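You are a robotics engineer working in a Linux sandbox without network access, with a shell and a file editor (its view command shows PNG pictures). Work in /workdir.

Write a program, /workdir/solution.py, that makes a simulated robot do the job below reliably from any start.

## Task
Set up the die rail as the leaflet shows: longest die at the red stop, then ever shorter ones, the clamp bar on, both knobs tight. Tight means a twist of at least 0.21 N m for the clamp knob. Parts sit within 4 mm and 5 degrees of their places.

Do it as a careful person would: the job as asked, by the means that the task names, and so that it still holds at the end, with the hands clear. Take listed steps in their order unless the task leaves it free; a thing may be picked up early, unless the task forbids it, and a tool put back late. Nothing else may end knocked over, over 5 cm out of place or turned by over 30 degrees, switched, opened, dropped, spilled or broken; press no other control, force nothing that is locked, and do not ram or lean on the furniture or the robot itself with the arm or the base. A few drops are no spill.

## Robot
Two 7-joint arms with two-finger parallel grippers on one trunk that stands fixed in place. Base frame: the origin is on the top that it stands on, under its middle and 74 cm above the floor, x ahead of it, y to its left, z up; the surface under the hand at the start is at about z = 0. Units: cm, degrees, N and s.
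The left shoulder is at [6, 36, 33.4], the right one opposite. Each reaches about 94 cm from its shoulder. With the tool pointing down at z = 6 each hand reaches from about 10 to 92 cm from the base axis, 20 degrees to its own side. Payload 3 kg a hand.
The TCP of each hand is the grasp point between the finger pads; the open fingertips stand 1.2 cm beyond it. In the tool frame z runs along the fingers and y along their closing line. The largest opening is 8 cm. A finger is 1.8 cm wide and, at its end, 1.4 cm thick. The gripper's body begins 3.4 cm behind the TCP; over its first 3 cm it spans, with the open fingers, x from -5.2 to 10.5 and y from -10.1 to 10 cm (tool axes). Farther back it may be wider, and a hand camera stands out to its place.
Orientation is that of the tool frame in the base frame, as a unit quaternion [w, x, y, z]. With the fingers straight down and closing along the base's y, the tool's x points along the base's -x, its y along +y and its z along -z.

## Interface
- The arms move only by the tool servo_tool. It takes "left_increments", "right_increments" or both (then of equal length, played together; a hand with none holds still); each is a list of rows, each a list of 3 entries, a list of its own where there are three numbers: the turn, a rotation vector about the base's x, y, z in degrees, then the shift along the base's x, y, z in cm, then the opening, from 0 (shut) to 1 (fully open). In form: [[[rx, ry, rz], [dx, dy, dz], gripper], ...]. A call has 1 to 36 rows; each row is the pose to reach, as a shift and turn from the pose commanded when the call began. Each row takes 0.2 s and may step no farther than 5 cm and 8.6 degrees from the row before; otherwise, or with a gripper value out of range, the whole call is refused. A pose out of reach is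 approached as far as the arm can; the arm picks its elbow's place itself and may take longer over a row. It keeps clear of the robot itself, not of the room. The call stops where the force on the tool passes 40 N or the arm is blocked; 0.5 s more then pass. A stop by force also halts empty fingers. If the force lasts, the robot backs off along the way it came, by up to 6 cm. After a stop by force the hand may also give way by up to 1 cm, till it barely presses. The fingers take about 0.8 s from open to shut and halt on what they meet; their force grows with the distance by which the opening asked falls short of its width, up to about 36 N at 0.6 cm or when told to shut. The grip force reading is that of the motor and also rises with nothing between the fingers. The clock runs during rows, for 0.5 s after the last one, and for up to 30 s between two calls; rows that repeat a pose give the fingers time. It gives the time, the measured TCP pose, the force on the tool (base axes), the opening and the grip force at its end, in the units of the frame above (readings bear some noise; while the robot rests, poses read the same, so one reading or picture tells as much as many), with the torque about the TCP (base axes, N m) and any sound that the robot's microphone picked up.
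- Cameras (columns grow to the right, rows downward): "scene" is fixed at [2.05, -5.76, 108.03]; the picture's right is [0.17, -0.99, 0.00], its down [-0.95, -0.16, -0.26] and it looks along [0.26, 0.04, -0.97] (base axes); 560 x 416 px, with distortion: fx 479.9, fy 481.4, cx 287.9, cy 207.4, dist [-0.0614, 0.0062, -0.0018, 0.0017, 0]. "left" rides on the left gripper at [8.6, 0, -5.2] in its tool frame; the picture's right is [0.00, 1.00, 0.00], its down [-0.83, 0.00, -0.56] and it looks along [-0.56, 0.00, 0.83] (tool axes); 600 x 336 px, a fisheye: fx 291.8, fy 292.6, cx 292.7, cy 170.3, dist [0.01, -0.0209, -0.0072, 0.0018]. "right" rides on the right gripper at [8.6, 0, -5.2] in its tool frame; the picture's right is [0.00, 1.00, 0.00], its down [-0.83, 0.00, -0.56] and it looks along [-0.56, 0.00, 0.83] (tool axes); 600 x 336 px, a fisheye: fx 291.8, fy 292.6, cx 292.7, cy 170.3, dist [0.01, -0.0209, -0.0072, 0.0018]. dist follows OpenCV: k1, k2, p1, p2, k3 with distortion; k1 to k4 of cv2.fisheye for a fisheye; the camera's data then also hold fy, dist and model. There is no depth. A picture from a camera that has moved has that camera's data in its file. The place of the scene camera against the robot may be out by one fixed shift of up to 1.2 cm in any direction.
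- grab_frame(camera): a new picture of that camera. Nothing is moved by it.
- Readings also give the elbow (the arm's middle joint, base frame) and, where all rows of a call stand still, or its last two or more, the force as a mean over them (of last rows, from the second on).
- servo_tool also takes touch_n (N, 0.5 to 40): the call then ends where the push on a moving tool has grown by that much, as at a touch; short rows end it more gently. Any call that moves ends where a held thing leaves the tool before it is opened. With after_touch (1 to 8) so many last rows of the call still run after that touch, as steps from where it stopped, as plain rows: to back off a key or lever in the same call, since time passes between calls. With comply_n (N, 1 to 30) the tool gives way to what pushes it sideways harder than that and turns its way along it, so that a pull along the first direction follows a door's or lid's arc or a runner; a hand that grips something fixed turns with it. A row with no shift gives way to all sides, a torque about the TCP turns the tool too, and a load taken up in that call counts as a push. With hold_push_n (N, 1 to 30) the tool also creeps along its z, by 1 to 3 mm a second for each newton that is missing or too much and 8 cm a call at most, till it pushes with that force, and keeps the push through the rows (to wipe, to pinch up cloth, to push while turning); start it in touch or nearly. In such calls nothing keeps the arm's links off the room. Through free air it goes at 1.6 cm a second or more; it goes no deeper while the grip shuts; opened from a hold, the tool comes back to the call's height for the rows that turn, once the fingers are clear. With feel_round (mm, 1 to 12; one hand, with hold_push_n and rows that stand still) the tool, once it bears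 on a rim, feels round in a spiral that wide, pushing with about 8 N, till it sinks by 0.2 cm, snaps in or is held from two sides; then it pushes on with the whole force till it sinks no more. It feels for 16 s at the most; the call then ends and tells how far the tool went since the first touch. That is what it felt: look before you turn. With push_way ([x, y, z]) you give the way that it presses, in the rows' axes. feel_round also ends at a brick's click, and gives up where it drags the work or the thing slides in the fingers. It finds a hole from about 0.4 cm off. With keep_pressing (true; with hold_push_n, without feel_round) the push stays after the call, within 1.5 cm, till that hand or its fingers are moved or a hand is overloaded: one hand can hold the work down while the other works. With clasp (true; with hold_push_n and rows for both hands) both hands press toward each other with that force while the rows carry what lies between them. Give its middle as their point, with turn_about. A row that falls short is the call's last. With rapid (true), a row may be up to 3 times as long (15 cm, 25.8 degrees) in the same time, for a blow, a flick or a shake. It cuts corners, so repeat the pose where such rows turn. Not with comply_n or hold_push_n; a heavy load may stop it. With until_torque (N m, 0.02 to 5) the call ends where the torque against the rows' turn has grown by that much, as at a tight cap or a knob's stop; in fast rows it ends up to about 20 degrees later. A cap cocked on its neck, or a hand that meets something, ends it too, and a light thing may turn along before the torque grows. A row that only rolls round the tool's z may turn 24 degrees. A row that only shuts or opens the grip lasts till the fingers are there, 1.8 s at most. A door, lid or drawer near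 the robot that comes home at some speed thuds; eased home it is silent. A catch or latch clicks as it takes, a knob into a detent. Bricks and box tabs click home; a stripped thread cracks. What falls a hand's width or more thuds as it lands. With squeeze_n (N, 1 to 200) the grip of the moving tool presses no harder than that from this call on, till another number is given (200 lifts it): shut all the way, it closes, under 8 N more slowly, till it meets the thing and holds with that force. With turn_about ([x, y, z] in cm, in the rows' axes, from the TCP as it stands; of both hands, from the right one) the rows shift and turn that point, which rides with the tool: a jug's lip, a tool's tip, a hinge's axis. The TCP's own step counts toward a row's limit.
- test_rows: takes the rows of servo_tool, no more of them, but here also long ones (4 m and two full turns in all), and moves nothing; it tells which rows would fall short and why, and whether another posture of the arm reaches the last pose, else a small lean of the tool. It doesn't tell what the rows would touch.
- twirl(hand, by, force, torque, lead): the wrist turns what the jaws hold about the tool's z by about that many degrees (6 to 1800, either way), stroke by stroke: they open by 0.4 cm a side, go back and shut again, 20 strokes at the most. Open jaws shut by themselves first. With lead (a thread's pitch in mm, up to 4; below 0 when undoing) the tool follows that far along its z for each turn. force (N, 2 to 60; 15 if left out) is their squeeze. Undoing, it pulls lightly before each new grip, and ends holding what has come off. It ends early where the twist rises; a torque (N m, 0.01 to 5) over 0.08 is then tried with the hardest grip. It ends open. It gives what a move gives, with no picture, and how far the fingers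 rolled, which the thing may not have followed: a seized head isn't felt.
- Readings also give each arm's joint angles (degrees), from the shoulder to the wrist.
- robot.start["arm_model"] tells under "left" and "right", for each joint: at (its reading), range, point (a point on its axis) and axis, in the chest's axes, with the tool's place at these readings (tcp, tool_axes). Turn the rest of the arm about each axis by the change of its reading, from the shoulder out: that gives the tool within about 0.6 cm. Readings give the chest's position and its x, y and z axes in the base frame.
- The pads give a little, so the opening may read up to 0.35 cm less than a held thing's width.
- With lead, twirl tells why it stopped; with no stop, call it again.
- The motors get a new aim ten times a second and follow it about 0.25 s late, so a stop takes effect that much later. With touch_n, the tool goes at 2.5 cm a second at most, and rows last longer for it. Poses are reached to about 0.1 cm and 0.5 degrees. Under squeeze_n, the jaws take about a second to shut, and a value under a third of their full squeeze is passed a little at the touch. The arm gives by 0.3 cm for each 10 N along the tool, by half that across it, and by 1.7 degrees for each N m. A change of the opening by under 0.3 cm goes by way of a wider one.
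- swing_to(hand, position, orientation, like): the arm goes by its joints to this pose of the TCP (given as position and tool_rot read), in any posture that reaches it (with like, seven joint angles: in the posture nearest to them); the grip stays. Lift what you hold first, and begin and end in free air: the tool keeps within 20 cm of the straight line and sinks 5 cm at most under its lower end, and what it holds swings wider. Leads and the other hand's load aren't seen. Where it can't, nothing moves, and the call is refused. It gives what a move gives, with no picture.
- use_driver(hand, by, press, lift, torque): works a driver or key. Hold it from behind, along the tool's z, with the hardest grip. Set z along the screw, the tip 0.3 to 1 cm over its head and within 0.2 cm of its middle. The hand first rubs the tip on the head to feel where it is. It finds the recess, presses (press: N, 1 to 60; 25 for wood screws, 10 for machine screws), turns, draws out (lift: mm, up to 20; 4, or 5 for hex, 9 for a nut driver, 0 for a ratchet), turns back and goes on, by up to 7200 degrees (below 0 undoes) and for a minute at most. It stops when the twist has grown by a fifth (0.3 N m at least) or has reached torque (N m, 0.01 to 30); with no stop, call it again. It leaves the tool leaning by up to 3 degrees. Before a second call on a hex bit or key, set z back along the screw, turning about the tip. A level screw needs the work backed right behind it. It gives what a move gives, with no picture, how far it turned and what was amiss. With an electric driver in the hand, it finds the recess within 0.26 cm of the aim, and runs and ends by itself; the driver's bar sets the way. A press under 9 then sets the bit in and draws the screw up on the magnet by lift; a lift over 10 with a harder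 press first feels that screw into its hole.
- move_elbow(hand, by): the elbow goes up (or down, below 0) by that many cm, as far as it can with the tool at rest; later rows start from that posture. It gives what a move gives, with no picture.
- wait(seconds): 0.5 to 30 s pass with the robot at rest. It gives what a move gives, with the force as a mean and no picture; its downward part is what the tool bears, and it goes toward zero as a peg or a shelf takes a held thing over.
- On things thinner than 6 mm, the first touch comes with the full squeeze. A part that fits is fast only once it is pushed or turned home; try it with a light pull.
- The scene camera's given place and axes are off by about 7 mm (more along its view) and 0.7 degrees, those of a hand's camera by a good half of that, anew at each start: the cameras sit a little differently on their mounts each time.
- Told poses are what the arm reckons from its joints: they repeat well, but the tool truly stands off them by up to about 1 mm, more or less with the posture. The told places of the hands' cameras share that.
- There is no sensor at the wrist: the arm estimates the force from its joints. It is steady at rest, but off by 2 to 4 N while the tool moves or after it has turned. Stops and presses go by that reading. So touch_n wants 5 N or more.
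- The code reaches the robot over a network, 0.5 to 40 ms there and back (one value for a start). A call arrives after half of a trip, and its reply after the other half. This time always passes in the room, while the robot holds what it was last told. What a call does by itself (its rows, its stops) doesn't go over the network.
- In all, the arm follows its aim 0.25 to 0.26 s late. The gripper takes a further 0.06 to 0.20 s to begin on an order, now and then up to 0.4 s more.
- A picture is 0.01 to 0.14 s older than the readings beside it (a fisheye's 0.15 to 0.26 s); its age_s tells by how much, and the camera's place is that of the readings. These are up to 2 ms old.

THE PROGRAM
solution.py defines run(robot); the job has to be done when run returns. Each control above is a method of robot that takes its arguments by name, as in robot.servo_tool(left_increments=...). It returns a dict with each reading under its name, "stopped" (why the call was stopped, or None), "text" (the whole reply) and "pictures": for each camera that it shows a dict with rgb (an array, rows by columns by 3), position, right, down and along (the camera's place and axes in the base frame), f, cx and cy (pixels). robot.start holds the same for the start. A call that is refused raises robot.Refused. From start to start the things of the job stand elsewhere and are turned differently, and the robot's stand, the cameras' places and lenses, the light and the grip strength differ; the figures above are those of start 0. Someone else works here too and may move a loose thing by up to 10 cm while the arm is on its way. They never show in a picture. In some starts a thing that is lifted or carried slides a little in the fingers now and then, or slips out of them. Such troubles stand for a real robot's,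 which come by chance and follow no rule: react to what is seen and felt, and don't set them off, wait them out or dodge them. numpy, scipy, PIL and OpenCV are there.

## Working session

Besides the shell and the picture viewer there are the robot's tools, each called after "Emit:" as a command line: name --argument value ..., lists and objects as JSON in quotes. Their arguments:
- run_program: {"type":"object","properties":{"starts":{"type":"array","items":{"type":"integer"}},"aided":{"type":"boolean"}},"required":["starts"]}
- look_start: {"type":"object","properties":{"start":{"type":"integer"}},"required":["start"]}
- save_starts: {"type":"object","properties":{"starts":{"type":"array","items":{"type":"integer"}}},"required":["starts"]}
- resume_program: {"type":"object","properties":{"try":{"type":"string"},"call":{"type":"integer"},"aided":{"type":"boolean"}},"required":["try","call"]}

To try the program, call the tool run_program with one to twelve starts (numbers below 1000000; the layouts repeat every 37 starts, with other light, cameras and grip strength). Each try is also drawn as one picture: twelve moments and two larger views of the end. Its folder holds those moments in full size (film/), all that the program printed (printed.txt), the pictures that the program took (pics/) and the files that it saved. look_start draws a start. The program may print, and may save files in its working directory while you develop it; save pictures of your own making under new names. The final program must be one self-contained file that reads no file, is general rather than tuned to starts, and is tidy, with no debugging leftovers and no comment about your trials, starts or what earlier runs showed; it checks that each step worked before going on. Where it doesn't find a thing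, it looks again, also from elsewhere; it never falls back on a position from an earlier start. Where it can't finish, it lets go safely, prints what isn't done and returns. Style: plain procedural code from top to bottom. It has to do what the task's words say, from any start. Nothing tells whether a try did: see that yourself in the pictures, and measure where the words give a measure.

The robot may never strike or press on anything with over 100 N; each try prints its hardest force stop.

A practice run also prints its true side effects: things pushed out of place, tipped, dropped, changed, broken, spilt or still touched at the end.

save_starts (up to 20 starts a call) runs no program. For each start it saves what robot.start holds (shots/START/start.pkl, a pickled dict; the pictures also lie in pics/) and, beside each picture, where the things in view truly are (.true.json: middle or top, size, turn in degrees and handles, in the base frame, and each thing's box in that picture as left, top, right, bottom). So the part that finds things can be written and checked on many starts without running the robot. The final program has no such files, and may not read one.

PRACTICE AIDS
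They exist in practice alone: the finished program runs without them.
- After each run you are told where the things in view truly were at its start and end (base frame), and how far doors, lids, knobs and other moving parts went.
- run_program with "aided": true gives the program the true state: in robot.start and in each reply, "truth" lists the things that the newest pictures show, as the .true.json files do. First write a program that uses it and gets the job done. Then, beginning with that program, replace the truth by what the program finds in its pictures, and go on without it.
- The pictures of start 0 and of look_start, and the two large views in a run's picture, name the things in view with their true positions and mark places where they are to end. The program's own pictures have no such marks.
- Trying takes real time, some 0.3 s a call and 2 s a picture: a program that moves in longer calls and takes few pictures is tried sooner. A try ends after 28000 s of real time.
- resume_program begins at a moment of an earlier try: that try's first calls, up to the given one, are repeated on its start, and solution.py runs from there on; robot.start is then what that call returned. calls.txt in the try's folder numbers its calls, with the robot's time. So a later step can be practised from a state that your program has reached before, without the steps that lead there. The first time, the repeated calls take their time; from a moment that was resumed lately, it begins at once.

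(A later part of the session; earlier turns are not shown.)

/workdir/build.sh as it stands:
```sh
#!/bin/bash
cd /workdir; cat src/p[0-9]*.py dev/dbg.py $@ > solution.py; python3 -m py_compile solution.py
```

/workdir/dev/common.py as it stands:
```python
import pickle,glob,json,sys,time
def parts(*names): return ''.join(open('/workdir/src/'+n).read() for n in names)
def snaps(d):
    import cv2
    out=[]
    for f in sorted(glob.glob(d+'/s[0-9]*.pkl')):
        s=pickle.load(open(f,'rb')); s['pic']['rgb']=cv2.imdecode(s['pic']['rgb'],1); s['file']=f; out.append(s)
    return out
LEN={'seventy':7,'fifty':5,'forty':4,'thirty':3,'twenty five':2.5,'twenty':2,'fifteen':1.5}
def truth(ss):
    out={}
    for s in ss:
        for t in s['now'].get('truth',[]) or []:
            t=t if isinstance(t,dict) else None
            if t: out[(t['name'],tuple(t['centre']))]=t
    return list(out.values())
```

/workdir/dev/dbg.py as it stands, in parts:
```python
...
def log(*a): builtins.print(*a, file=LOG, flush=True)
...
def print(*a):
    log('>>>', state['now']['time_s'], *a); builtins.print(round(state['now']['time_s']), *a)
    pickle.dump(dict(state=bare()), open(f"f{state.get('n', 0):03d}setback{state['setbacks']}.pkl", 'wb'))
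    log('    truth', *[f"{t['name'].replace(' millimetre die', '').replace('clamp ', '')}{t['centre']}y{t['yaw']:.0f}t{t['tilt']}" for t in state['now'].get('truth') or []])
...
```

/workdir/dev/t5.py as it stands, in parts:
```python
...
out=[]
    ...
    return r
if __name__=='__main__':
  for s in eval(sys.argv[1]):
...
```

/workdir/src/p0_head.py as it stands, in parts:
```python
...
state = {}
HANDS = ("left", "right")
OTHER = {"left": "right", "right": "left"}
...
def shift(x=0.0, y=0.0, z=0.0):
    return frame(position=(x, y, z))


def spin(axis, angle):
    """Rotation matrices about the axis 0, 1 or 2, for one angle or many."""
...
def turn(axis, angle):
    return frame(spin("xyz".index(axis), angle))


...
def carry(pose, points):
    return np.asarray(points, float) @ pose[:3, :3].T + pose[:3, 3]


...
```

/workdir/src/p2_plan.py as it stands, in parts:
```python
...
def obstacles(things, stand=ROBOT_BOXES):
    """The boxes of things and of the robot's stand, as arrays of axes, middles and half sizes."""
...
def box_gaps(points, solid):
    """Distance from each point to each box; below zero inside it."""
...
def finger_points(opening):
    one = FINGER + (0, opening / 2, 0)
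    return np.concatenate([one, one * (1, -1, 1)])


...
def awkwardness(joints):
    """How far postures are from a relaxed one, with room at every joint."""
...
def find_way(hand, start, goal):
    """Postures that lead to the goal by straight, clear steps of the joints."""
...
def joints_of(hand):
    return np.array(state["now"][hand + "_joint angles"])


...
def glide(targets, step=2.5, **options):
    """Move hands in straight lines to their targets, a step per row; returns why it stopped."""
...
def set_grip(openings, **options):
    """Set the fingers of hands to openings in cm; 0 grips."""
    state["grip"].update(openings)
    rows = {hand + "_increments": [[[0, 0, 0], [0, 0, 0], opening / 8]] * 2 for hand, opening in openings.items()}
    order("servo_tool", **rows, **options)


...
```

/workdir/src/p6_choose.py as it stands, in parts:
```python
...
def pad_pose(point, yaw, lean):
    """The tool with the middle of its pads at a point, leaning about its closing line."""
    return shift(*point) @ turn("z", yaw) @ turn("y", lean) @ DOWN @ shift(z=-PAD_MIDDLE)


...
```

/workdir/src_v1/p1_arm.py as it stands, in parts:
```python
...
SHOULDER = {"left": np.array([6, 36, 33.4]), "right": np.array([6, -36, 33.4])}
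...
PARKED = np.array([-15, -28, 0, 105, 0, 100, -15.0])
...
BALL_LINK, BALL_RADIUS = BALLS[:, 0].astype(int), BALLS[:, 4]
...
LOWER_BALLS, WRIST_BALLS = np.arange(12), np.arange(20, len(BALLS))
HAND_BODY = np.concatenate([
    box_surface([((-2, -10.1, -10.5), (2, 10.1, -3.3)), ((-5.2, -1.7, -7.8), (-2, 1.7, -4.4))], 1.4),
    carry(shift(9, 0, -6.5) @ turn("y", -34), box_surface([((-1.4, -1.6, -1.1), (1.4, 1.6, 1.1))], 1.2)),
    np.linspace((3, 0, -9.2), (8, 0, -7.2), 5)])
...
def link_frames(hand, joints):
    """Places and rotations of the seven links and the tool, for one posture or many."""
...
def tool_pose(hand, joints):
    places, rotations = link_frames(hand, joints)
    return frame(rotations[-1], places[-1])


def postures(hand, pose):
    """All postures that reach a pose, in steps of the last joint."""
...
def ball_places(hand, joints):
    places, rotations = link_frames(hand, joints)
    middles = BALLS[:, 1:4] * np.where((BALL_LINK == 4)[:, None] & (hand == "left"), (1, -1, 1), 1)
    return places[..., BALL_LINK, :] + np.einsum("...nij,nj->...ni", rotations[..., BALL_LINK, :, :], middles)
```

Emit:
resume_program --try "018_start2" --call 99

```text
start 2: the program ran to its end; ended at 195 s after 11 calls; force stops 0; side effects: ds die is still touched; picture: runs/020_start2/film.png
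truly, at the start (base frame, cm): seventy millimetre die middle [32.3, 39.0, 3.6], turned -82.0 degrees; fifty millimetre die middle [42.9, -25.8, 1.3], turned -30.0 degrees; forty millimetre die middle [39.3, 20.4, 2.6], turned 56.0 degrees; thirty millimetre die middle [40.9, -36.8, 2.6], turned -4.0 degrees; twenty five millimetre die middle [28.5, -22.8, 2.6], turned -166.0 degrees; twenty millimetre die middle [44.8, 42.7, 2.6], turned -55.0 degrees; fifteen millimetre die middle [24.7, -35.0, 2.6], turned 44.0 degrees; clamp bar middle [23.2, -4.7, 0.5], turned -91.0 degrees; clamp knob middle [46.1, 2.7, 1.2], turned -138.0 degrees; clamp knob middle [41.7, -15.9, 1.2], turned -124.0 degrees; die leaflet middle [64.4, -4.8, 13.3], turned -82.0 degrees; die holder middle [32.5, 38.0, 1.1], turned -82.0 degrees; die holder middle [35.0, -33.5, 1.1], turned -90.0 degrees
truly, at the end (base frame, cm): seventy millimetre die middle [34.0, 9.1, 4.4], turned -90.0 degrees; fifty millimetre die middle [48.0, -27.4, 13.4], turned 180.0 degrees; forty millimetre die middle [39.3, 20.4, 2.6], turned 56.0 degrees; thirty millimetre die middle [40.9, -36.8, 2.6], turned -4.0 degrees; twenty five millimetre die middle [28.5, -22.8, 2.6], turned -166.0 degrees; twenty millimetre die middle [44.8, 42.7, 2.6], turned -55.0 degrees; fifteen millimetre die middle [24.7, -35.0, 2.6], turned 44.0 degrees; clamp bar middle [23.2, -4.7, 0.5], turned -91.0 degrees; clamp knob middle [46.1, 2.7, 1.2], turned -138.0 degrees; clamp knob middle [41.7, -15.9, 1.2], turned -124.0 degrees; die holder middle [35.0, -33.5, 1.1], turned -90.0 degrees; die leaflet middle [64.4, -4.8, 13.3], turned -82.0 degrees
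```

Emit:
resume_program --try "018_start13" --call 70

```text
start 13: the program ran to its end; ended at 152 s after 26 calls; force stops 0; side effects: ds die is still touched; picture: runs/021_start13/film.png
truly, at the start (base frame, cm): seventy millimetre die middle [33.1, 44.5, 1.3], turned 58.0 degrees; fifty millimetre die middle [15.2, -11.9, 2.6], turned -28.0 degrees; forty millimetre die middle [42.5, 33.0, 3.6], turned -85.0 degrees; thirty millimetre die middle [22.2, -24.4, 2.6], turned 109.0 degrees; twenty five millimetre die middle [22.4, -8.6, 2.6], turned -173.0 degrees; twenty millimetre die middle [29.3, 53.5, 2.6], turned -147.0 degrees; fifteen millimetre die middle [28.4, -15.7, 2.6], turned 9.0 degrees; clamp bar middle [17.9, 17.6, 0.5], turned 88.0 degrees; clamp knob middle [40.6, 19.2, 1.2], turned 153.0 degrees; clamp knob middle [48.5, -1.0, 1.2], turned -50.0 degrees; die leaflet middle [67.5, 7.2, 13.3], turned -93.0 degrees; die holder middle [41.8, 40.5, 1.1], turned -85.0 degrees
truly, at the end (base frame, cm): seventy millimetre die middle [33.2, 44.6, 12.4], turned 58.0 degrees; fifty millimetre die middle [15.2, -11.9, 2.6], turned -28.0 degrees; forty millimetre die middle [42.5, 33.0, 3.6], turned -85.0 degrees; thirty millimetre die middle [22.2, -24.4, 2.6], turned 109.0 degrees; twenty five millimetre die middle [22.4, -8.6, 2.6], turned -173.0 degrees; twenty millimetre die middle [29.3, 53.5, 2.6], turned -147.0 degrees; fifteen millimetre die middle [28.4, -15.7, 2.6], turned 9.0 degrees; clamp bar middle [17.9, 17.6, 0.5], turned 88.0 degrees; clamp knob middle [40.6, 19.2, 1.2], turned 153.0 degrees; clamp knob middle [48.5, -1.0, 1.2], turned -50.0 degrees; die holder middle [41.8, 40.5, 1.1], turned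 -85.0 degrees
```

```bash
cd /workdir && for d in runs/02[01]*; do echo == $d; cut -c1-260 $d/log.txt | paste -sd' ' | sed 's/ f /\nf /g; s/ BACK/\nBACK/g'; done
```

```text
== runs/020_start2
[ -27.6   17.2   52.   136.9  -33.8   66.1 -190.5]
f 1   refused [ 37.  23.  -2. 126. -50.  88. -25.] 0.3 it found no way there; nothing moved
f 1   refused [ 37.  23.  -2. 126. -50.  88. -25.] 0.3 it found no way there; nothing moved
f 0.95   refused [ 34.  23.   0. 127. -49.  87. -33.] 0.4 it found no way there; nothing moved
f 0.9   ok [ 30.  23.   3. 127. -48.  86. -42.] [ 29.8  22.7   3.9 127.5 -48.7  85.9 -41.4] dt 4.9 6.3 []
f 1   ok [ 37.  23.  -2. 126. -50.  88. -25.] [ 36.2  23.4  -1.6 126.2 -50.2  88.3 -25.2] dt 1.1 1.5 []
BACK
f 1   refused [ -28.   17.   52.  137.  -34.   66. -190.] 0.4 it found no way there; nothing moved
f 1   refused [ -28.   17.   52.  137.  -34.   66. -190.] 0.3 it found no way there; nothing moved
f 0.95   refused [ -24.   18.   49.  136.  -35.   67. -182.] 0.4 it found no way there; nothing moved
f 0.9   ok [ -21.   18.   47.  136.  -35.   68. -174.] [ -20.3   17.5   45.7  135.8  -35.1   68.1 -173.9] dt 4.9 5.8 []
f 1   ok [ -28.   17.   52.  137.  -34.   66. -190.] [ -26.8   16.9   51.1  136.9  -33.4   65.8 -190.4] dt 1.1 2.3 []
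BACK   ok [ 37.  23.  -2. 126. -50.  88. -25.] [-74.6 -63.6 109.5 130.7  -0.5  64.8 -64.1] dt 5.3 7.7 [] real 26 cpu 0 robot 195.2
== runs/021_start13
[-125.    21.4   64.   162.5 -129.1  -16.6   35.5]
f 1   refused [ -46.   17.    0.  127.   24.   62. -154.] 0.3 it found no way there; nothing moved
f 1   refused [ -46.   17.    0.  127.   24.   62. -154.] 0.3 it found no way there; nothing moved
f 0.95   refused [ -50.   18.    3.  129.   16.   59. -145.] 0.4 it found no way there; nothing moved
f 0.9   refused [ -54.   18.    6.  131.    9.   55. -135.] 0.4 it found no way there; nothing moved
f 0.8   refused [ -61.   18.   13.  134.   -7.   47. -116.] 0.4 it found no way there; nothing moved
f 0.65   refused [-73.  19.  22. 140. -30.  35. -88.] 0.3 it found no way there; nothing moved
f 0.5   refused [-85.  19.  32. 145. -53.  23. -59.] 0.3 it found no way there; nothing moved
f 0.3   refused [-101.   20.   45.  152.  -83.    7.  -21.] 0.3 it found no way there; nothing moved
f 0.15   ok [-113.   21.   54.  157. -106.   -5.    7.] [-112.8   21.    54.1  156.7 -108.3   -4.9    9.3] dt 1.6 1.9 []
f 1   refused [ -46.   17.    0.  127.   24.   63. -154.] 0.4 it found no way there; nothing moved
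f 1   refused [ -46.   17.    0.  127.   24.   63. -154.] 0.4 it found no way there; nothing moved
f 0.95   refused [ -49.   18.    3.  129.   17.   59. -146.] 0.4 it found no way there; nothing moved
f 0.9   refused [ -52.   18.    5.  130.   11.   56. -138.] 0.4 it found no way there; nothing moved
f 0.8   refused [ -59.   18.   11.  133.   -3.   49. -121.] 0.3 it found no way there; nothing moved
f 0.65   refused [-69.  19.  19. 138. -22.  39. -97.] 0.3 it found no way there; nothing moved
f 0.5   refused [-79.  19.  27. 142. -42.  29. -72.] 0.3 it found no way there; nothing moved
f 0.3   refused [-93.  20.  38. 148. -69.  15. -40.] 0.2 it found no way there; nothing moved
f 0.15   ok [-103.   20.   46.  152.  -88.    5.  -15.] [-99.3  19.1  42.7 152.6 -86.2   3.7 -16.6] dt 1.4 1.9 []
f 1   ok [ -46.   17.    0.  127.   24.   62. -154.] [ -46.6   17.4    1.   127.4   23.7   62.3 -153.7] dt 5.1 7.4 []
BACK
f 1   refused [-125.   21.   64.  162. -129.  -17.   36.] 0.9 it found no way there; nothing moved
f 1   refused [-125.   21.   64.  162. -129.  -17.   36.] 0.4 it found no way there; nothing moved
f 0.95   refused [-121.   21.   61.  161. -121.  -13.   26.] 0.3 it found no way there; nothing moved
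f 0.9   refused [-117.   21.   58.  159. -114.   -9.   17.] 0.4 it found no way there; nothing moved
f 0.8   ok [-109.   21.   51.  155.  -99.   -1.   -2.] [-106.1   19.4   48.4  155.2  -98.6   -2.4   -1.4] dt 5.6 7.9 []
f 1   ok [-125.   21.   64.  162. -129.  -17.   36.] [-123.9   20.4   62.7  162.9 -126.7  -17.4   33.2] dt 1.4 2.2 []
BACK   refused [ -46.   17.    0.  127.   24.   62. -154.] 0.7 it found no way there; nothing moved real 29 cpu 0 robot 152.1
```

```bash
cd /workdir/dev && cat > t16.py <<'E'
from t5 import *
np.set_printoptions(precision=1,suppress=True,linewidth=200)
def feats(h,a,b,w):
    L=np.linspace(a,b,60); P,R=link_frames(h,L); out=[]
    for pts in (np.zeros((1,3)),np.concatenate([HAND_BODY,finger_points(w)]),np.array([[0,10,-3.4],[0,-10,-3.4]]),np.array([[9,0,-5.2]]),np.array([[0,0,10.]]),np.array([[0,0,-10.]])):
        Q=pts@np.swapaxes(R[:,-1],1,2)+P[:,-1:]; z=Q[...,2].min(1); out.append(min(z[0],z[-1])-z.min())
        if len(pts)>5: out+=[z.min()]
    return np.array(out)
if __name__=='__main__':
  print('tcp hand handmin ends camera ahead behind')
  for h,a,b,w,fs in (('right',[-27.6,17.2,52.,136.9,-33.8,66.1,-190.5],[36.9, 23.3, -2.3, 126.4, -50.1, 88.0, -25.0],5,(1,.95,.9)),('right',[36.2,23.4,-1.6,126.2,-50.2,88.3,-25.2],[-27.6,17.2,52.,136.9,-33.8,66.1,-190.5],5,(1,.95,.9)),
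     ('left',[-125.,21.4,64.,162.5,-129.1,-16.6,35.5],[-45.6, 17.4, 0.0, 127.3, 23.9, 62.5, -154.0],7,(1,.5,.3,.15)),('left',[-112.8,21.,54.1,156.7,-108.3,-4.9,9.3],[-45.6, 17.4, 0.0, 127.3, 23.9, 62.5, -154.0],7,(1,.5,.3,.15)),('left',[-99.3,19.1,42.7,152.6,-86.2,3.7,-16.6],[-45.6, 17.4, 0.0, 127.3, 23.9, 62.5, -154.0],7,(1,)),
     ('left',[-46.6,17.4,1.,127.4,23.7,62.3,-153.7],[-125.,21.4,64.,162.5,-129.1,-16.6,35.5],7,(1,.9,.8))):
    a=np.array(a);b=np.array(b)
    for f in fs: print(f,feats(h,a,a+f*(b-a),w))
    print()
E
python3 t16.py
```

```text
tcp hand handmin ends camera ahead behind
1 [1.  5.4 5.8 9.3 0.9 0.1 1.1]
0.95 [1.  5.4 5.8 8.5 0.9 0.1 0.8]
0.9 [1.  5.3 5.8 6.6 0.9 0.1 0.5]

1 [1.  5.4 5.8 9.3 0.9 0.1 1. ]
0.95 [0.8 4.8 5.8 8.2 0.5 0.  1. ]
0.9 [0.6 4.3 5.8 7.  0.2 0.  1. ]

1 [6.2 6.5 4.8 7.4 0.7 7.6 4.8]
0.5 [0.  0.2 5.  1.1 0.6 0.  0. ]
0.3 [0.  0.  5.5 0.  0.4 0.  0. ]
0.15 [0.  0.  7.7 0.  0.  0.  0. ]

1 [3.5 2.9 4.8 2.9 0.1 4.2 2.8]
0.5 [0.1 0.  5.  0.6 0.  0.1 0. ]
0.3 [0.  0.  5.  0.1 0.  0.  0. ]
0.15 [0.  0.  5.7 0.  0.  0.  0. ]

1 [1.3 0.6 5.2 0.4 0.4 1.5 1. ]

1 [6.1 6.4 4.8 7.3 0.7 7.5 4.7]
0.9 [4.4 4.  4.8 4.3 0.3 5.3 3.5]
0.8 [2.7 2.  4.8 1.9 0.3 3.2 2.2]
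```

```bash
cd /workdir && cat > dev/e6.py <<'E'

def hop(hand, joints):
    pose = tool_pose(hand, joints); x, y, z, w = Rotation.from_matrix(pose[:3, :3]).as_quat().tolist()
    try: r = state['robot'].swing_to(hand=hand, position=pose[:3, 3].tolist(), orientation=[w, x, y, z], like=list(map(float, joints)))
    except state['robot'].Refused as e: return False
    state['now'] = {**state['now'], **r}; return True
def go(hand, goal):
    for b in find_way(hand, joints_of(hand), goal):
        a = joints_of(hand); n = int(np.abs(b - a).max() / 60) + 1
        for j in np.linspace(a, b, n + 1)[1:]:
            if not hop(hand, j): log('REFUSED', hand, joints_of(hand).tolist(), j.round(1).tolist(), joints_of(OTHER[hand]).tolist()); return False
    return True
def selfgap(h, J):
    pl = ball_places(h, J); own = (norm(pl[:, WRIST_BALLS, None] - pl[:, None, LOWER_BALLS], axis=3) - BALL_RADIUS[WRIST_BALLS, None] - BALL_RADIUS[LOWER_BALLS]).min((1, 2))
    o = ball_places(OTHER[h], PARKED); ap = (norm(pl[:, :, None] - o, axis=3) - BALL_RADIUS[:, None] - BALL_RADIUS).min((1, 2))
    bx = (box_gaps(pl[:, 8:], obstacles([])).min(2) - BALL_RADIUS[8:]).min(1)
    return np.minimum(np.minimum(own, ap), bx)
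def _run(robot):
    seed = int(abs(robot.start['left_position'][0] * 100)); rng = np.random.default_rng(seed)
    state.update(robot=robot, now=robot.start, grip=dict.fromkeys(HANDS, 4.2), held=dict.fromkeys(HANDS), things=[{'kind': 'leaflet', 'pose': shift(50) @ turn('y', 30)}], random=rng, verbose=False)
    for h in HANDS: go(h, PARKED)
    set_grip(dict.fromkeys(HANDS, 4.2)); t0 = time.time()
    for hand in HANDS:
        j7s = rng.permutation(np.arange(-200, 115, 15))[:4]
        for j7 in j7s:
            J = np.array([0, -10, 0, 100, 0, 40, j7], float)
            if not go(hand, J): continue
            for j6 in (20, 10, 3, -4, -11, -18, -25, -30):
                J[5] = j6
                if not hop(hand, J) or abs(joints_of(hand) - J).max() > 5: log('FOLD', hand, j7, j6, joints_of(hand).tolist()); break
            else: log('FOLD', hand, j7, 'free')
            J[5] = 40; hop(hand, J)
        go(hand, PARKED)
        n = 0
        while n < 36:
            kind = rng.choice(['own', 'other', 'post'], p=[.4, .5, .1]); base = {'own': SHOULDER[hand], 'other': SHOULDER[OTHER[hand]], 'post': np.zeros(3)}[kind] * (1, 1, 0)
            out = spin(2, rng.uniform(-70, 70))[:, 0]; r = rng.uniform(8, 20)
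            P = pad_pose(base + out * r + (0, 0, rng.uniform(4, 14)), rng.uniform(0, 360), rng.uniform(-45, 45)); S = shift(*(out * 11)) @ P
            if carry(P, HAND_BODY)[:, 2].min() < 7: continue
            A = postures(hand, S)
            if not len(A): continue
            A = A[(selfgap(hand, A) > 6) & (A[:, 5] > 5)]
            if not len(A): continue
            a = A[(awkwardness(A) + rng.uniform(0, 2, len(A))).argmin()]
            try:
                if not go(hand, a): go(hand, PARKED); continue
                stopped = glide({hand: P}, 1.5); n += 1
                why = [l for l in state['now']['text'].split('\n') if 'reach' in l]
                log('SAMPLE', json.dumps(dict(hand=hand, kind=kind, J=joints_of(hand).tolist(), O=joints_of(OTHER[hand]).tolist(), why=why[0][why[0].find('('):][:90] if why else '', stopped=stopped)))
                glide({hand: shift(z=8) @ S}, 3.5)
            except Setback as e: log('setback', e)
        go(hand, PARKED)
E
./build.sh dev/e6.py
```

```text
(no output)
```

Emit:
run_program --starts '[21,25,27,28,30,7]' --aided true

```text
start 21: the program ran to its end; ended at 892 s after 511 calls; force stops 0; side effects: none; picture: runs/022_start21/film.png
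truly, at the start (base frame, cm): seventy millimetre die middle [26.6, 40.0, 2.6], turned -67.0 degrees; fifty millimetre die middle [34.9, -27.9, 2.6], turned -151.0 degrees; forty millimetre die middle [23.5, 28.5, 2.6], turned 31.0 degrees; thirty millimetre die middle [28.2, -36.4, 2.6], turned 50.0 degrees; twenty five millimetre die middle [27.8, -21.9, 2.6], turned -61.0 degrees; twenty millimetre die middle [27.4, 49.0, 2.6], turned 59.0 degrees; fifteen millimetre die middle [45.0, -39.4, 3.6], turned -90.0 degrees; clamp bar middle [18.6, 2.3, 0.5], turned -88.0 degrees; clamp knob middle [42.4, 13.6, 1.2], turned -60.0 degrees; clamp knob middle [47.8, -3.8, 1.2], turned -131.0 degrees; die leaflet middle [63.9, -2.1, 13.3], turned -94.0 degrees; die holder middle [35.0, 33.5, 1.1], turned -90.0 degrees; die holder middle [45.0, -35.6, 1.1], turned -90.0 degrees
truly, at the end (base frame, cm): seventy millimetre die middle [19.1, 41.0, 1.3], turned -91.0 degrees; fifty millimetre die middle [34.7, -28.0, 2.6], turned -151.0 degrees; forty millimetre die middle [20.3, 33.8, 1.3], turned 29.0 degrees; thirty millimetre die middle [23.0, -35.0, 1.3], turned 82.0 degrees; twenty five millimetre die middle [27.8, -21.9, 2.6], turned -61.0 degrees; twenty millimetre die middle [27.4, 49.0, 2.6], turned 59.0 degrees; fifteen millimetre die middle [45.0, -39.4, 3.6], turned -90.0 degrees; clamp bar middle [18.6, 2.3, 0.5], turned -88.0 degrees; clamp knob middle [42.4, 13.6, 1.2], turned -60.0 degrees; clamp knob middle [47.8, -3.8, 1.2], turned -131.0 degrees

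start 25: the program ran to its end; ended at 894 s after 512 calls; force stops 4, the hardest at 48 N; side effects: none; picture: runs/022_start25/film.png
truly, at the start (base frame, cm): seventy millimetre die middle [35.8, 34.4, 3.6], turned -85.0 degrees; fifty millimetre die middle [35.0, -36.0, 3.6], turned -90.0 degrees; forty millimetre die middle [36.5, 25.9, 3.6], turned -85.0 degrees; thirty millimetre die middle [37.6, -56.3, 2.6], turned 123.0 degrees; twenty five millimetre die middle [22.5, -35.6, 2.6], turned 42.0 degrees; twenty millimetre die middle [23.5, 31.0, 2.6], turned 88.0 degrees; fifteen millimetre die middle [41.7, -40.6, 2.6], turned 77.0 degrees; clamp bar middle [21.4, -11.2, 0.5], turned -93.0 degrees; clamp knob middle [41.6, -11.4, 1.2], turned -64.0 degrees; clamp knob middle [45.2, -23.1, 1.2], turned 164.0 degrees; die leaflet middle [60.9, 1.6, 13.3], turned -84.0 degrees; die holder middle [35.0, -38.5, 1.1], turned -90.0 degrees; die holder middle [35.9, 33.4, 1.1], turned -85.0 degrees
truly, at the end (base frame, cm): seventy millimetre die middle [35.6, 38.2, 3.6], turned -85.0 degrees; fifty millimetre die middle [34.9, -36.9, 3.6], turned -90.0 degrees; forty millimetre die middle [36.5, 25.9, 3.6], turned -85.0 degrees; thirty millimetre die middle [33.7, -58.7, 1.3], turned 114.0 degrees; twenty five millimetre die middle [18.4, -30.9, 1.3], turned 42.0 degrees; twenty millimetre die middle [23.5, 31.0, 2.6], turned 88.0 degrees; fifteen millimetre die middle [42.1, -39.0, 0.8], turned -103.0 degrees; clamp bar middle [21.4, -11.2, 0.5], turned -93.0 degrees; clamp knob middle [41.6, -11.4, 1.2], turned -64.0 degrees; clamp knob middle [45.2, -23.1, 1.2], turned 164.0 degrees

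start 27: the program ran to its end; ended at 887 s after 508 calls; force stops 3, the hardest at 46 N; side effects: none; picture: runs/022_start27/film.png
truly, at the start (base frame, cm): seventy millimetre die middle [18.1, 25.7, 2.6], turned 118.0 degrees; fifty millimetre die middle [43.6, -33.0, 3.6], turned -87.0 degrees; forty millimetre die middle [25.9, 12.4, 2.6], turned -75.0 degrees; thirty millimetre die middle [35.0, -30.5, 2.6], turned 101.0 degrees; twenty five millimetre die middle [23.9, -24.2, 2.6], turned 156.0 degrees; twenty millimetre die middle [23.0, 35.5, 2.6], turned 121.0 degrees; fifteen millimetre die middle [31.8, -37.5, 2.6], turned 175.0 degrees; clamp bar middle [21.8, 0.3, 0.5], turned -82.0 degrees; clamp knob middle [41.7, 8.6, 1.2], turned -23.0 degrees; clamp knob middle [37.0, -22.9, 1.2], turned 77.0 degrees; die leaflet middle [61.2, 9.5, 13.3], turned -90.0 degrees; die holder middle [43.7, -35.5, 1.1], turned -87.0 degrees
truly, at the end (base frame, cm): seventy millimetre die middle [13.3, 23.2, 1.3], turned 118.0 degrees; fifty millimetre die middle [43.6, -33.0, 3.6], turned -87.0 degrees; forty millimetre die middle [26.6, 13.4, 2.0], turned -98.0 degrees; thirty millimetre die middle [29.6, -31.5, 1.3], turned 100.0 degrees; twenty five millimetre die middle [23.9, -24.2, 2.6], turned 156.0 degrees; twenty millimetre die middle [23.0, 35.5, 2.6], turned 121.0 degrees; fifteen millimetre die middle [31.8, -37.5, 2.6], turned 175.0 degrees; clamp bar middle [21.8, 0.3, 0.5], turned -82.0 degrees; clamp knob middle [41.7, 8.6, 1.2], turned -23.0 degrees; clamp knob middle [37.0, -22.9, 1.2], turned 77.0 degrees

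start 28: the program ran to its end; ended at 944 s after 533 calls; force stops 5, the hardest at 66 N; side effects: none; picture: runs/022_start28/film.png
truly, at the start (base frame, cm): seventy millimetre die middle [20.8, 25.1, 2.6], turned -75.0 degrees; fifty millimetre die middle [34.6, -30.6, 3.6], turned -92.0 degrees; forty millimetre die middle [41.0, 18.5, 2.6], turned -84.0 degrees; thirty millimetre die middle [39.4, -48.1, 2.6], turned 19.0 degrees; twenty five millimetre die middle [50.8, -25.9, 2.6], turned 175.0 degrees; twenty millimetre die middle [42.1, 32.4, 2.6], turned 168.0 degrees; fifteen millimetre die middle [23.8, -34.0, 2.6], turned 112.0 degrees; clamp bar middle [17.6, -5.3, 0.5], turned 104.0 degrees; clamp knob middle [44.0, 6.0, 1.2], turned -81.0 degrees; clamp knob middle [45.5, -21.8, 1.2], turned -114.0 degrees; die leaflet middle [61.7, 9.2, 13.3], turned -86.0 degrees; die holder middle [34.5, -33.1, 1.1], turned -92.0 degrees; die holder middle [35.0, 33.5, 1.1], turned -90.0 degrees
truly, at the end (base frame, cm): seventy millimetre die middle [20.7, 25.2, 2.6], turned -75.0 degrees; fifty millimetre die middle [28.0, -33.4, 1.3], turned -99.0 degrees; forty millimetre die middle [41.0, 18.5, 2.6], turned -84.0 degrees; thirty millimetre die middle [39.4, -48.1, 2.6], turned 19.0 degrees; twenty five millimetre die middle [50.8, -25.9, 2.6], turned 175.0 degrees; twenty millimetre die middle [42.1, 32.4, 2.6], turned 168.0 degrees; fifteen millimetre die middle [18.0, -36.4, 1.3], turned 112.0 degrees; clamp bar middle [17.6, -5.3, 0.5], turned 104.0 degrees; clamp knob middle [44.0, 6.0, 1.2], turned -81.0 degrees; clamp knob middle [41.2, -25.7, 1.2], turned -114.0 degrees

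start 30: the program ran to its end; ended at 905 s after 506 calls; force stops 1, the hardest at 40 N; side effects: none; picture: runs/022_start30/film.png
truly, at the start (base frame, cm): seventy millimetre die middle [44.0, 45.2, 2.6], turned 112.0 degrees; fifty millimetre die middle [41.2, -8.6, 2.6], turned 122.0 degrees; forty millimetre die middle [47.8, 37.3, 2.6], turned 145.0 degrees; thirty millimetre die middle [42.9, -34.4, 2.6], turned -163.0 degrees; twenty five millimetre die middle [25.2, -10.5, 2.6], turned -105.0 degrees; twenty millimetre die middle [18.6, 52.3, 2.6], turned -89.0 degrees; fifteen millimetre die middle [22.0, -29.2, 2.6], turned 150.0 degrees; clamp bar middle [13.9, 8.4, 0.5], turned 92.0 degrees; clamp knob middle [47.8, 13.6, 1.2], turned -39.0 degrees; clamp knob middle [46.5, -2.0, 1.2], turned 59.0 degrees; die leaflet middle [64.4, 6.3, 13.3], turned -84.0 degrees; die holder middle [35.0, 43.5, 1.1], turned -90.0 degrees; die holder middle [35.0, -23.5, 1.1], turned -90.0 degrees
truly, at the end (base frame, cm): seventy millimetre die middle [44.0, 45.2, 2.6], turned 112.0 degrees; fifty millimetre die middle [41.2, -8.6, 2.6], turned 122.0 degrees; forty millimetre die middle [49.0, 36.2, 2.6], turned 158.0 degrees; thirty millimetre die middle [42.9, -34.4, 2.6], turned -163.0 degrees; twenty five millimetre die middle [19.2, -8.9, 1.3], turned -105.0 degrees; twenty millimetre die middle [18.6, 52.3, 2.6], turned -89.0 degrees; fifteen millimetre die middle [18.9, -34.6, 1.3], turned 150.0 degrees; clamp bar middle [13.9, 8.4, 0.5], turned 92.0 degrees; clamp knob middle [47.8, 13.6, 1.2], turned -39.0 degrees; clamp knob middle [46.5, -2.0, 1.2], turned 59.0 degrees

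start 7: the program ran to its end; ended at 868 s after 494 calls; force stops 2, the hardest at 116 N; side effects: none; picture: runs/022_start7/film.png
truly, at the start (base frame, cm): seventy millimetre die middle [26.1, 36.4, 2.6], turned -82.0 degrees; fifty millimetre die middle [15.3, -18.7, 2.6], turned -1.0 degrees; forty millimetre die middle [47.8, 31.7, 2.6], turned 71.0 degrees; thirty millimetre die middle [22.9, -49.9, 2.6], turned 103.0 degrees; twenty five millimetre die middle [19.8, -13.2, 2.6], turned 133.0 degrees; twenty millimetre die middle [41.9, 44.4, 2.6], turned -58.0 degrees; fifteen millimetre die middle [29.7, -39.3, 2.6], turned -75.0 degrees; clamp bar middle [19.5, 9.5, 0.5], turned 87.0 degrees; clamp knob middle [46.4, 5.2, 1.2], turned 19.0 degrees; clamp knob middle [43.1, -4.2, 1.2], turned -4.0 degrees; die leaflet middle [63.8, 2.0, 13.3], turned -96.0 degrees; die holder middle [35.0, 33.5, 1.1], turned -90.0 degrees
truly, at the end (base frame, cm): seventy millimetre die middle [19.9, 35.5, 1.3], turned -82.0 degrees; fifty millimetre die middle [11.8, -24.6, 1.3], turned -17.0 degrees; forty millimetre die middle [47.8, 31.7, 2.6], turned 71.0 degrees; thirty millimetre die middle [24.3, -47.3, 1.3], turned 110.0 degrees; twenty five millimetre die middle [19.7, -18.9, 1.3], turned 132.0 degrees; twenty millimetre die middle [41.9, 44.4, 2.6], turned -58.0 degrees; fifteen millimetre die middle [29.3, -37.6, 0.8], turned 103.0 degrees; clamp bar middle [19.5, 9.5, 0.5], turned 87.0 degrees; clamp knob middle [46.4, 5.2, 1.2], turned 19.0 degrees; clamp knob middle [43.1, -4.2, 1.2], turned -4.0 degrees
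```

```bash
cd /workdir; cat runs/022*/log.txt | grep FOLD | sort -k2,2 -k3,3n | cut -c1-100; cat runs/022*/log.txt | grep -v 'FOLD\|SAMPLE' | cut -c1-200 | head -30;  cat runs/022*/log.txt | grep SAMPLE | sed 's/.*"why": "\([^;"]*\).*/\1/; s/row [0-9]*//' | sort | uniq -c
```

```text
FOLD left -200 -25 [-6.1, -10.1, 4.6, 100.0, -2.3, -24.8, -196.5]
FOLD left -170 -25 [-5.1, -10.0, 3.8, 99.9, -2.1, -24.9, -166.8]
FOLD left -170 -30 [-5.3, -10.0, 3.9, 99.9, -2.2, -29.8, -166.7]
FOLD left -170 free
FOLD left -140 -25 [-6.4, -10.2, 4.9, 100.1, -2.2, -24.9, -136.5]
FOLD left -140 -30 [-5.2, -10.1, 3.8, 100.0, -2.2, -29.8, -136.8]
FOLD left -140 free
FOLD left -125 free
FOLD left -110 -11 [-1.7, -10.0, 0.4, 99.9, -5.5, -11.1, -104.2]
FOLD left -95 free
FOLD left -95 free
FOLD left -80 -30 [-5.3, -10.1, 4.1, 100.1, -1.6, -30.2, -77.3]
FOLD left -65 free
FOLD left -65 free
FOLD left -50 free
FOLD left -35 free
FOLD left -35 free
FOLD left -20 free
FOLD left -5 free
FOLD left 10 free
FOLD left 10 free
FOLD left 40 -30 [5.1, -10.0, -4.1, 100.0, 1.2, -30.0, 37.9]
FOLD left 70 -30 [5.6, -10.1, -4.5, 100.0, 0.8, -29.9, 68.0]
FOLD left 85 -30 [5.3, -10.0, -4.3, 100.0, 0.9, -30.1, 83.1]
FOLD right -200 -30 [-5.6, -10.1, 4.2, 100.0, -1.9, -29.8, -197.2]
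FOLD right -185 -18 [-5.5, -10.1, 3.9, 100.0, -3.9, -17.7, -180.0]
FOLD right -140 -25 [-5.6, -10.0, 4.2, 100.0, -2.5, -25.2, -136.5]
FOLD right -125 free
FOLD right -80 -11 [-2.1, -9.9, 0.9, 99.9, -5.2, -11.1, -74.5]
FOLD right -80 free
FOLD right -80 free
FOLD right -65 -25 [-5.5, -10.2, 4.4, 100.1, -1.4, -24.7, -62.8]
FOLD right -65 free
FOLD right -50 free
FOLD right -50 free
FOLD right -20 free
FOLD right -20 free
FOLD right -5 free
FOLD right 10 -25 [5.6, -10.0, -4.2, 100.0, 2.2, -25.1, 6.7]
FOLD right 10 free
FOLD right 25 free
FOLD right 40 free
FOLD right 40 free
FOLD right 55 free
FOLD right 85 -25 [5.2, -10.1, -3.9, 99.9, 2.0, -24.7, 82.0]
FOLD right 85 free
FOLD right 100 -30 [5.5, -10.0, -4.2, 100.1, 1.7, -30.2, 97.2]
FOLD right 100 free
real 694 cpu 3 robot 892.3
real 696 cpu 3 robot 894.2
real 690 cpu 3 robot 887.2
real 729 cpu 3 robot 944.4
real 706 cpu 3 robot 905.2
real 678 cpu 3 robot 868.3
    155 
      1 (: joint 1, 4 at its end (1 is at the shoulder)
     18 (: joint 2, 4 at its end (1 is at the shoulder)
     57 (: joint 4 at its end (1 is at the shoulder)
      3 (: joint 4, 5 at its end (1 is at the shoulder)
      8 (: joint 4, 7 at its end (1 is at the shoulder)
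     42 (: the arm would meet the other arm
    148 (: the arm would meet the robot's body
```

```bash
cd /workdir/dev && cat > t17.py <<'E'
from t5 import *
np.set_printoptions(precision=1,suppress=True,linewidth=200)
S=[json.loads(l[7:]) for f in glob.glob('../runs/022*/log.txt') for l in open(f) if l.startswith('SAMPLE')]
def pairs(s):
    h=s['hand']; a=ball_places(h,np.array(s['J'])); b=ball_places(OTHER[h],np.array(s['O']))
    own=norm(a[:,None]-a,axis=2)-BALL_RADIUS[:,None]-BALL_RADIUS; m=np.zeros(own.shape,bool); m[np.ix_(WRIST_BALLS,LOWER_BALLS)]=1; own[~m]=99
    ap=norm(a[:,None]-b,axis=2)-BALL_RADIUS[:,None]-BALL_RADIUS
    bx=box_gaps(a,obstacles([]))-BALL_RADIUS[:,None]; bx[:8]=99
    return own,ap,bx
if __name__=='__main__':
  for kind in ('own','other','post'):
    for cls in ('body','other arm','free'):
        L=[]
        for s in S:
            c='body' if 'body' in s['why'] else 'other arm' if 'other arm' in s['why'] else 'free'
            if c!=cls or s['kind']!=kind: continue
            G=pairs(s); k=int(np.argmin([g.min() for g in G])); i,j=np.unravel_index(G[k].argmin(),G[k].shape)
            L.append((round(float(G[k].min()),1),'oab'[k],int(i),int(j)))
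        L.sort(); print(kind,cls,len(L),' '.join(f'{g}{k}{i}-{j}' for g,k,i,j in (L if cls!='free' else L[:25])))
E
python3 t17.py
```

```text
own body 55 -4.9b14-1 -4.8b14-1 -4.3b15-1 -3.9b15-1 -3.8b15-1 -2.7b14-1 -1.6b15-1 -1.2b16-1 -1.2o37-5 -1.0b15-1 -0.8b14-1 -0.7b14-1 0.2b17-1 0.3b14-1 0.6o21-7 0.7o21-6 0.7o21-7 0.8o37-3 0.9o21-7 0.9o21-7 1.1o21-6 1.1o26-6 1.3o21-7 1.3o21-7 1.3o26-6 1.3o26-7 1.4o21-7 1.5o21-6 1.5o21-6 1.5o21-7 1.5o21-7 1.5o26-7 1.7o21-6 1.8o26-6 1.8o31-2 1.9o26-7 2.2o21-7 2.3o26-6 2.3o26-7 2.3o40-1 2.4o21-7 2.4o26-7 2.4o40-1 2.5o26-7 2.6o26-6 2.8o21-7 2.8o21-7 3.0o26-7 3.2o31-1 3.5o32-1 3.6o24-7 3.6o31-1 3.7o24-7 4.2o31-1 5.1b22-1
own other arm 0 
own free 125 -3.9b14-1 -2.8b14-1 -2.1b16-1 -1.6b15-1 -1.6b16-1 -1.5b14-1 -1.3b16-1 -1.1b15-1 -0.7b17-1 -0.5b13-1 -0.4b17-1 -0.2b17-1 0.0b14-1 0.1o26-4 0.4b15-1 0.4b17-1 0.5b21-1 0.6b17-1 0.6o26-4 0.8b13-1 0.8o37-2 0.9o26-5 1.0b17-1 1.0o37-4 1.2b21-1
other body 91 0.6a21-6 1.1a26-7 1.2a22-6 1.4a22-7 1.5a22-6 1.5a22-7 1.5a26-7 1.6a22-6 1.6a22-6 1.6a26-7 1.7a22-6 1.8a22-7 1.9a22-6 1.9a22-6 1.9a22-7 1.9a22-7 2.0a22-6 2.0a22-6 2.0a22-7 2.0a22-7 2.1a22-7 2.1a26-6 2.2a22-5 2.2a22-7 2.2a26-7 2.3a22-7 2.3a26-6 2.3a26-6 2.5a31-2 2.6a22-6 2.6b14-1 2.7a26-7 2.7a26-7 2.8a22-6 2.8a26-7 2.8a38-2 2.9a22-7 2.9a32-2 3.0a29-4 3.0a39-1 3.1a22-6 3.1a22-7 3.1a26-7 3.1a34-2 3.1a39-0 3.2a39-0 3.2a40-1 3.3a32-1 3.3a32-2 3.3a40-1 3.4a22-7 3.4a22-7 3.4a26-7 3.4a39-1 3.5a22-6 3.5a26-6 3.5a31-1 3.5a31-1 3.5a31-2 3.5a32-1 3.6a22-6 3.6a31-1 3.7a31-1 3.7a31-2 3.7a32-1 3.7a32-1 3.7a32-2 3.8a21-7 3.8a26-7 3.8a31-1 3.8a32-1 3.8a32-2 3.8a39-2 3.9a31-1 3.9a32-1 3.9a32-1 3.9a32-2 4.0a22-7 4.0a32-1 4.0a32-2 4.1a26-6 4.1a31-1 4.1a32-1 4.1a34-2 4.1a37-1 4.2a32-1 4.2a32-2 4.3a31-1 4.3a31-2 4.3a32-1 4.4a32-2
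other other arm 42 -0.1a29-4 -0.1a37-3 0.0a37-3 0.1a33-3 0.2a29-4 0.3a37-2 0.3a37-2 0.5a26-7 0.5a34-3 0.5a37-3 0.6a22-6 0.6a26-6 0.6a26-7 0.6a37-2 0.7a21-7 0.7a22-6 0.7a31-2 0.7a37-2 0.9a22-7 0.9a26-7 1.0a21-7 1.0a22-6 1.0a30-5 1.0a31-2 1.1a26-6 1.2a22-7 1.2a27-6 1.2a27-7 1.3a26-7 1.3a26-7 1.4a22-6 1.4a22-6 1.6a22-7 1.7a26-6 1.7a26-7 1.9a27-6 2.0a22-6 2.1a32-2 2.2a22-7 2.5a22-7 2.7a22-7 2.9a22-7
other free 57 0.6a34-3 0.7a37-3 0.8a22-6 0.8a26-7 1.1a22-6 1.2a22-6 1.2a22-7 1.2a34-3 1.3a22-6 1.4a22-6 1.4a22-7 1.4a22-7 1.5a22-6 1.5a22-7 1.6b17-1 1.8a22-6 1.8a22-6 1.9a22-6 2.0a22-7 2.0a37-4 2.1a22-7 2.2a22-6 2.2a26-7 2.2a26-7 2.2a27-6
post body 2 -3.0b31-0 -2.7b21-1
post other arm 0 
post free 60 -3.5b37-0 -3.0b32-0 -2.9b26-1 -2.4b38-0 -2.3b38-0 -2.3b39-0 -2.0b22-1 -2.0b31-0 -1.9b32-0 -1.8b26-1 -1.7b22-1 -1.7b39-0 -1.6b26-1 -1.6b31-0 -1.6b40-0 -1.5b40-0 -1.4b31-0 -1.2b31-0 -1.0b22-1 -0.7b21-1 -0.7b31-0 -0.7b39-0 -0.6b31-0 -0.5b32-0 -0.3b22-1
```

```bash
cd /workdir && f() { grep -B$3 -A1 "^>>> $2" runs/018_start$1/log.txt | sed -E 's/M\[[^]]*\] //; s/ J\[[^]]*\]//' | cut -c1-${4:-200}; echo; }; f 0 430.8 9; f 0 1026.8 12; f 2 321.5 8; f 2 542.4 8; grep -h '^hold' runs/018*/log.txt | awk '{print}' | sed -E 's/ at .*//' | python3 -c "
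import sys,re,numpy as np
for l in sys.stdin:
    v=[np.array(x.split(),float) for x in re.findall(r'\[([^]]*)\]',l)]
    if abs(v[0]).max()>0.2 or abs(v[1]).max()>2.5 or v[2].max()<0.45: print(l.strip())
"
```

```text
   . swing_to 414.4  r [49.57, -25.42, 12.67] F[1.2, 1.1, -0.1] w5.58 
locate s48 30 mm die moved [ 0.19 -0.13  0.  ] [-0.   0.  -0.1] merit 0.77 at [ 48.19 -24.13   1.34] 48.5 | err [-0.01  0.07  0.04] 48.0 102
LENGTH 3.0 2.95
   . servo_tool 416.7  r [49.74, -25.56, 8.16] F[0.5, 0.2, -0.6] w5.58 
   . servo_tool 420.0 {'touch_n': 9} r [49.81, -25.52, 1.74] F[0.9, 0.5, 0.7] w5.58 
   . servo_tool 421.3  r [49.81, -25.54, 1.74] F[0.7, -0.5, 0.4] w3.0 
   . servo_tool 422.8  r [49.83, -25.5, 3.2] F[0.9, 0.4, -1.8] w3.0 
   . servo_tool 424.3  r [49.81, -25.53, 12.76] F[0.6, -0.1, -2.8] w3.0 
   . swing_to 429.8  r [48.4, -24.66, 15.67] F[-0.6, -3.5, 0.5] w0.0  heard: thud
>>> 430.8 Trying again: the 30 mm die has slipped.
    truth seventy[34.0, 9.1, 4.4]y-90t0 fifty[34.0, 3.1, 4.4]y90t0 forty[34.0, -1.4, 4.4]y90t0 thirty[43.3, -40.8, 1.5]y-63t90 twenty five[26.3, -21.9, 1.3]y157t90 twenty[21.2, 44.7, 1.0]y1t90 fifteen

   . servo_tool 1007.2  r [33.94, 0.06, 12.31] F[-2.0, -1.3, -1.2] w3.96 
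   . servo_tool 1008.8  l [42.55, 45.8, 61.64] F[-4.5, 5.0, -4.3] w5.97 r [33.94, 0.04, 12.35] F[-1.9, -1.0, -1.8] M[0.03, -0.19, 0.07] w5.97 J[47, 10, 6, 141, -10, 38, -28] 
   . swing_to 1011.4  r [42.5, -45.83, 61.66] F[0.2, -1.9, 0.7] w5.97 
   . swing_to 1013.8  l [33.92, 16.3, 14.2] F[-0.2, 2.7, -1.6] w5.97 
   . swing_to 1016.4  r [33.92, -16.25, 14.26] F[-0.1, -1.1, 1.0] w5.97 
locate s114 bar moved [0.03 0.02 0.  ] [ 0.   0.  -0.4] merit 0.94 at [3.399e+01 3.000e-02 7.500e+00] -0.3 | err [-0.01 -0.07  0.  ] 90.0 0
locate s115 bar moved [-0.01  0.06  0.  ] [0.  0.  0.1] merit 0.94 at [33.98  0.09  7.5 ] -0.2 | err [-0.02 -0.01  0.  ] 90.0 0
   . servo_tool 1019.9  l [34.04, 16.31, 10.71] F[-1.1, 3.6, -2.0] w5.97 r [33.89, -16.28, 10.59] F[-0.4, -1.3, -0.2] M[0.12, -0.04, 0.0] w5.97 J[18, -4, 18, 167, 5, 17, -58] 
   . servo_tool 1022.0 {'touch_n': 10} l [34.05, 16.36, 8.22] F[0.9, -1.4, 1.5] w5.97 r [33.98, -16.19, 8.27] F[-0.3, 0.5, 0.1] M[-0.07, 0.0, -0.01] w5.97 J[17, 2, 18, 166, -2, 12, -53] 
   . servo_tool 1023.3  l [34.06, 16.36, 8.22] F[0.6, -1.7, 1.2] w3.0 r [33.97, -16.19, 8.26] F[-0.4, -0.2, 0.5] M[0.11, 0.25, 0.05] w3.0 J[17, 2, 18, 166, -2, 12, -53] 
   . servo_tool 1024.3  l [34.08, 16.35, 8.73] F[-0.1, -1.7, -0.9] w3.0 r [33.95, -16.2, 8.8] F[0.3, 1.1, -1.8] M[-0.14, -0.14, -0.16] w3.0 J[17, 0, 18, 166, 0, 13, -55] 
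   . servo_tool 1026.8  l [31.19, 16.34, 8.89] F[2.2, -2.0, -0.2] w0.0 r [31.21, -16.24, 8.92] F[0.4, 3.0, -2.3] M[-0.2, 0.12, -0.06] w3.0 J[19, -3, 20, 170, 2, 13, -53] stopped in row 6 (left hand): 
>>> 1026.8 Trying again: the bar has slipped.
    truth seventy[34.0, 9.1, 4.4]y-90t0 fifty[34.0, 3.1, 4.4]y90t0 forty[34.0, -1.4, 4.4]y90t0 thirty[34.0, -4.9, 4.4]y90t0 twenty five[34.0, -7.6, 4.4]y-90t0 twenty[34.0, -9.9, 4.4]y-90t0 fifteen[34.

   . swing_to 311.8  l [39.32, 20.6, 15.25] F[1.4, -0.2, -0.3] w4.19 
locate s41 40 mm die moved [-0.09 -0.22  0.  ] [ 0.   0.  -0.4] merit 0.72 at [39.19 20.25  2.6 ] 56.2 | err [-0.11 -0.15  0.  ] 56.0 0
LENGTH 4.0 3.98
   . servo_tool 314.1  l [39.21, 20.26, 10.66] F[0.4, 0.7, 0.2] w4.19 
   . servo_tool 317.4 {'touch_n': 9} l [39.21, 20.3, 4.19] F[0.5, -0.8, -1.0] w4.19 
   . servo_tool 318.7  l [39.2, 20.29, 4.2] F[0.0, -0.9, -0.9] w1.59 
   . servo_tool 320.0  l [39.21, 20.38, 5.66] F[0.1, -0.9, -3.5] w1.59 
   . servo_tool 321.5  l [39.17, 20.32, 15.24] F[0.0, -2.1, -1.2] w0.0 
>>> 321.5 Trying again: the 40 mm die has slipped.
    truth seventy[34.0, 9.1, 4.4]y-90t0 fifty[34.0, 3.1, 4.4]y-90t0 forty[50.8, 25.8, 2.8]y174t106 thirty[40.9, -36.8, 2.6]y-4t0 twenty five[28.5, -22.8, 2.6]y-166t0 twenty[44.8, 42.7, 2.6]y-55t0 fift

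locate s71 30 mm die moved [-0.03 -0.12  0.  ] [ 0.   0.  -0.8] merit 0.68 at [ 40.87 -36.82   2.6 ] 176.4 | err [-0.03 -0.02  0.  ] -4.0 0
LENGTH 3.0 2.97
   . servo_tool 532.2  l [40.23, -36.75, 10.7] F[0.0, -0.2, -2.3] w4.19 
   . servo_tool 535.8 {'touch_n': 9} l [40.33, -36.75, 4.23] F[-0.8, -0.1, 0.5] w4.19 
   . servo_tool 537.0  l [40.34, -36.75, 4.24] F[-0.7, 0.1, 0.6] w1.59 
   . servo_tool 538.4  l [40.25, -36.77, 5.64] F[-0.5, 0.0, -1.6] w1.59 
   . servo_tool 539.9  l [40.33, -36.79, 15.24] F[-0.5, 0.6, -0.7] w1.59 
   . swing_to 542.4  l [36.61, -11.81, 16.01] F[-0.8, 0.8, 0.8] w0.0 stopped (left hand): the held thing left the tool; the comma heard: thud
>>> 542.4 Trying again: the left arm was stopped on its way: stopped (left hand): the held thing left the tool; the commanded pose is now the measured one.
    truth seventy[34.0, 9.1, 4.4]y-90t0 fifty[34.0, 3.1, 4.4]y-90t0 forty[34.0, -1.4, 4.4]y90t0 thirty[36.7, -35.6, 3.5]y152t102 twenty five[28.5, -22.8, 2.6]y-166t0 twenty[44.8, 42.7, 2.6]y-55t0 fift

hold s71 25 mm die moved [0.01 0.01 0.01] [-0.   0.7 -0. ] merit [0.43 0.41]
hold s86 20 mm die moved [-0.29  0.01  0.03] [-0.3 -8.6  0. ] merit [0.55 0.63]
hold s89 20 mm die moved [-0.01  0.01  0.  ] [-0.1 -0.3 -0. ] merit [0.41 0.4 ]
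hold s24 50 mm die moved [-0.02 -0.02  0.16] [ 0.1  3.  -0. ] merit [0.73 0.75]
hold s66 40 mm die moved [-0.21  0.07 -0.18] [-0.1  0.7  0. ] merit [0.49 0.21]
hold s29 40 mm die moved [-0.03 -0.02  0.03] [-0.1 -0.6  0. ] merit [0.44 0.44]
hold s50 20 mm die moved [ 0.06 -0.06  0.13] [-0.   0.3  0. ] merit [0.38 0.39]
hold s57 15 mm die moved [ 0.02 -0.02  0.03] [ 0.1 -0.6 -0. ] merit [0.4  0.39]
```

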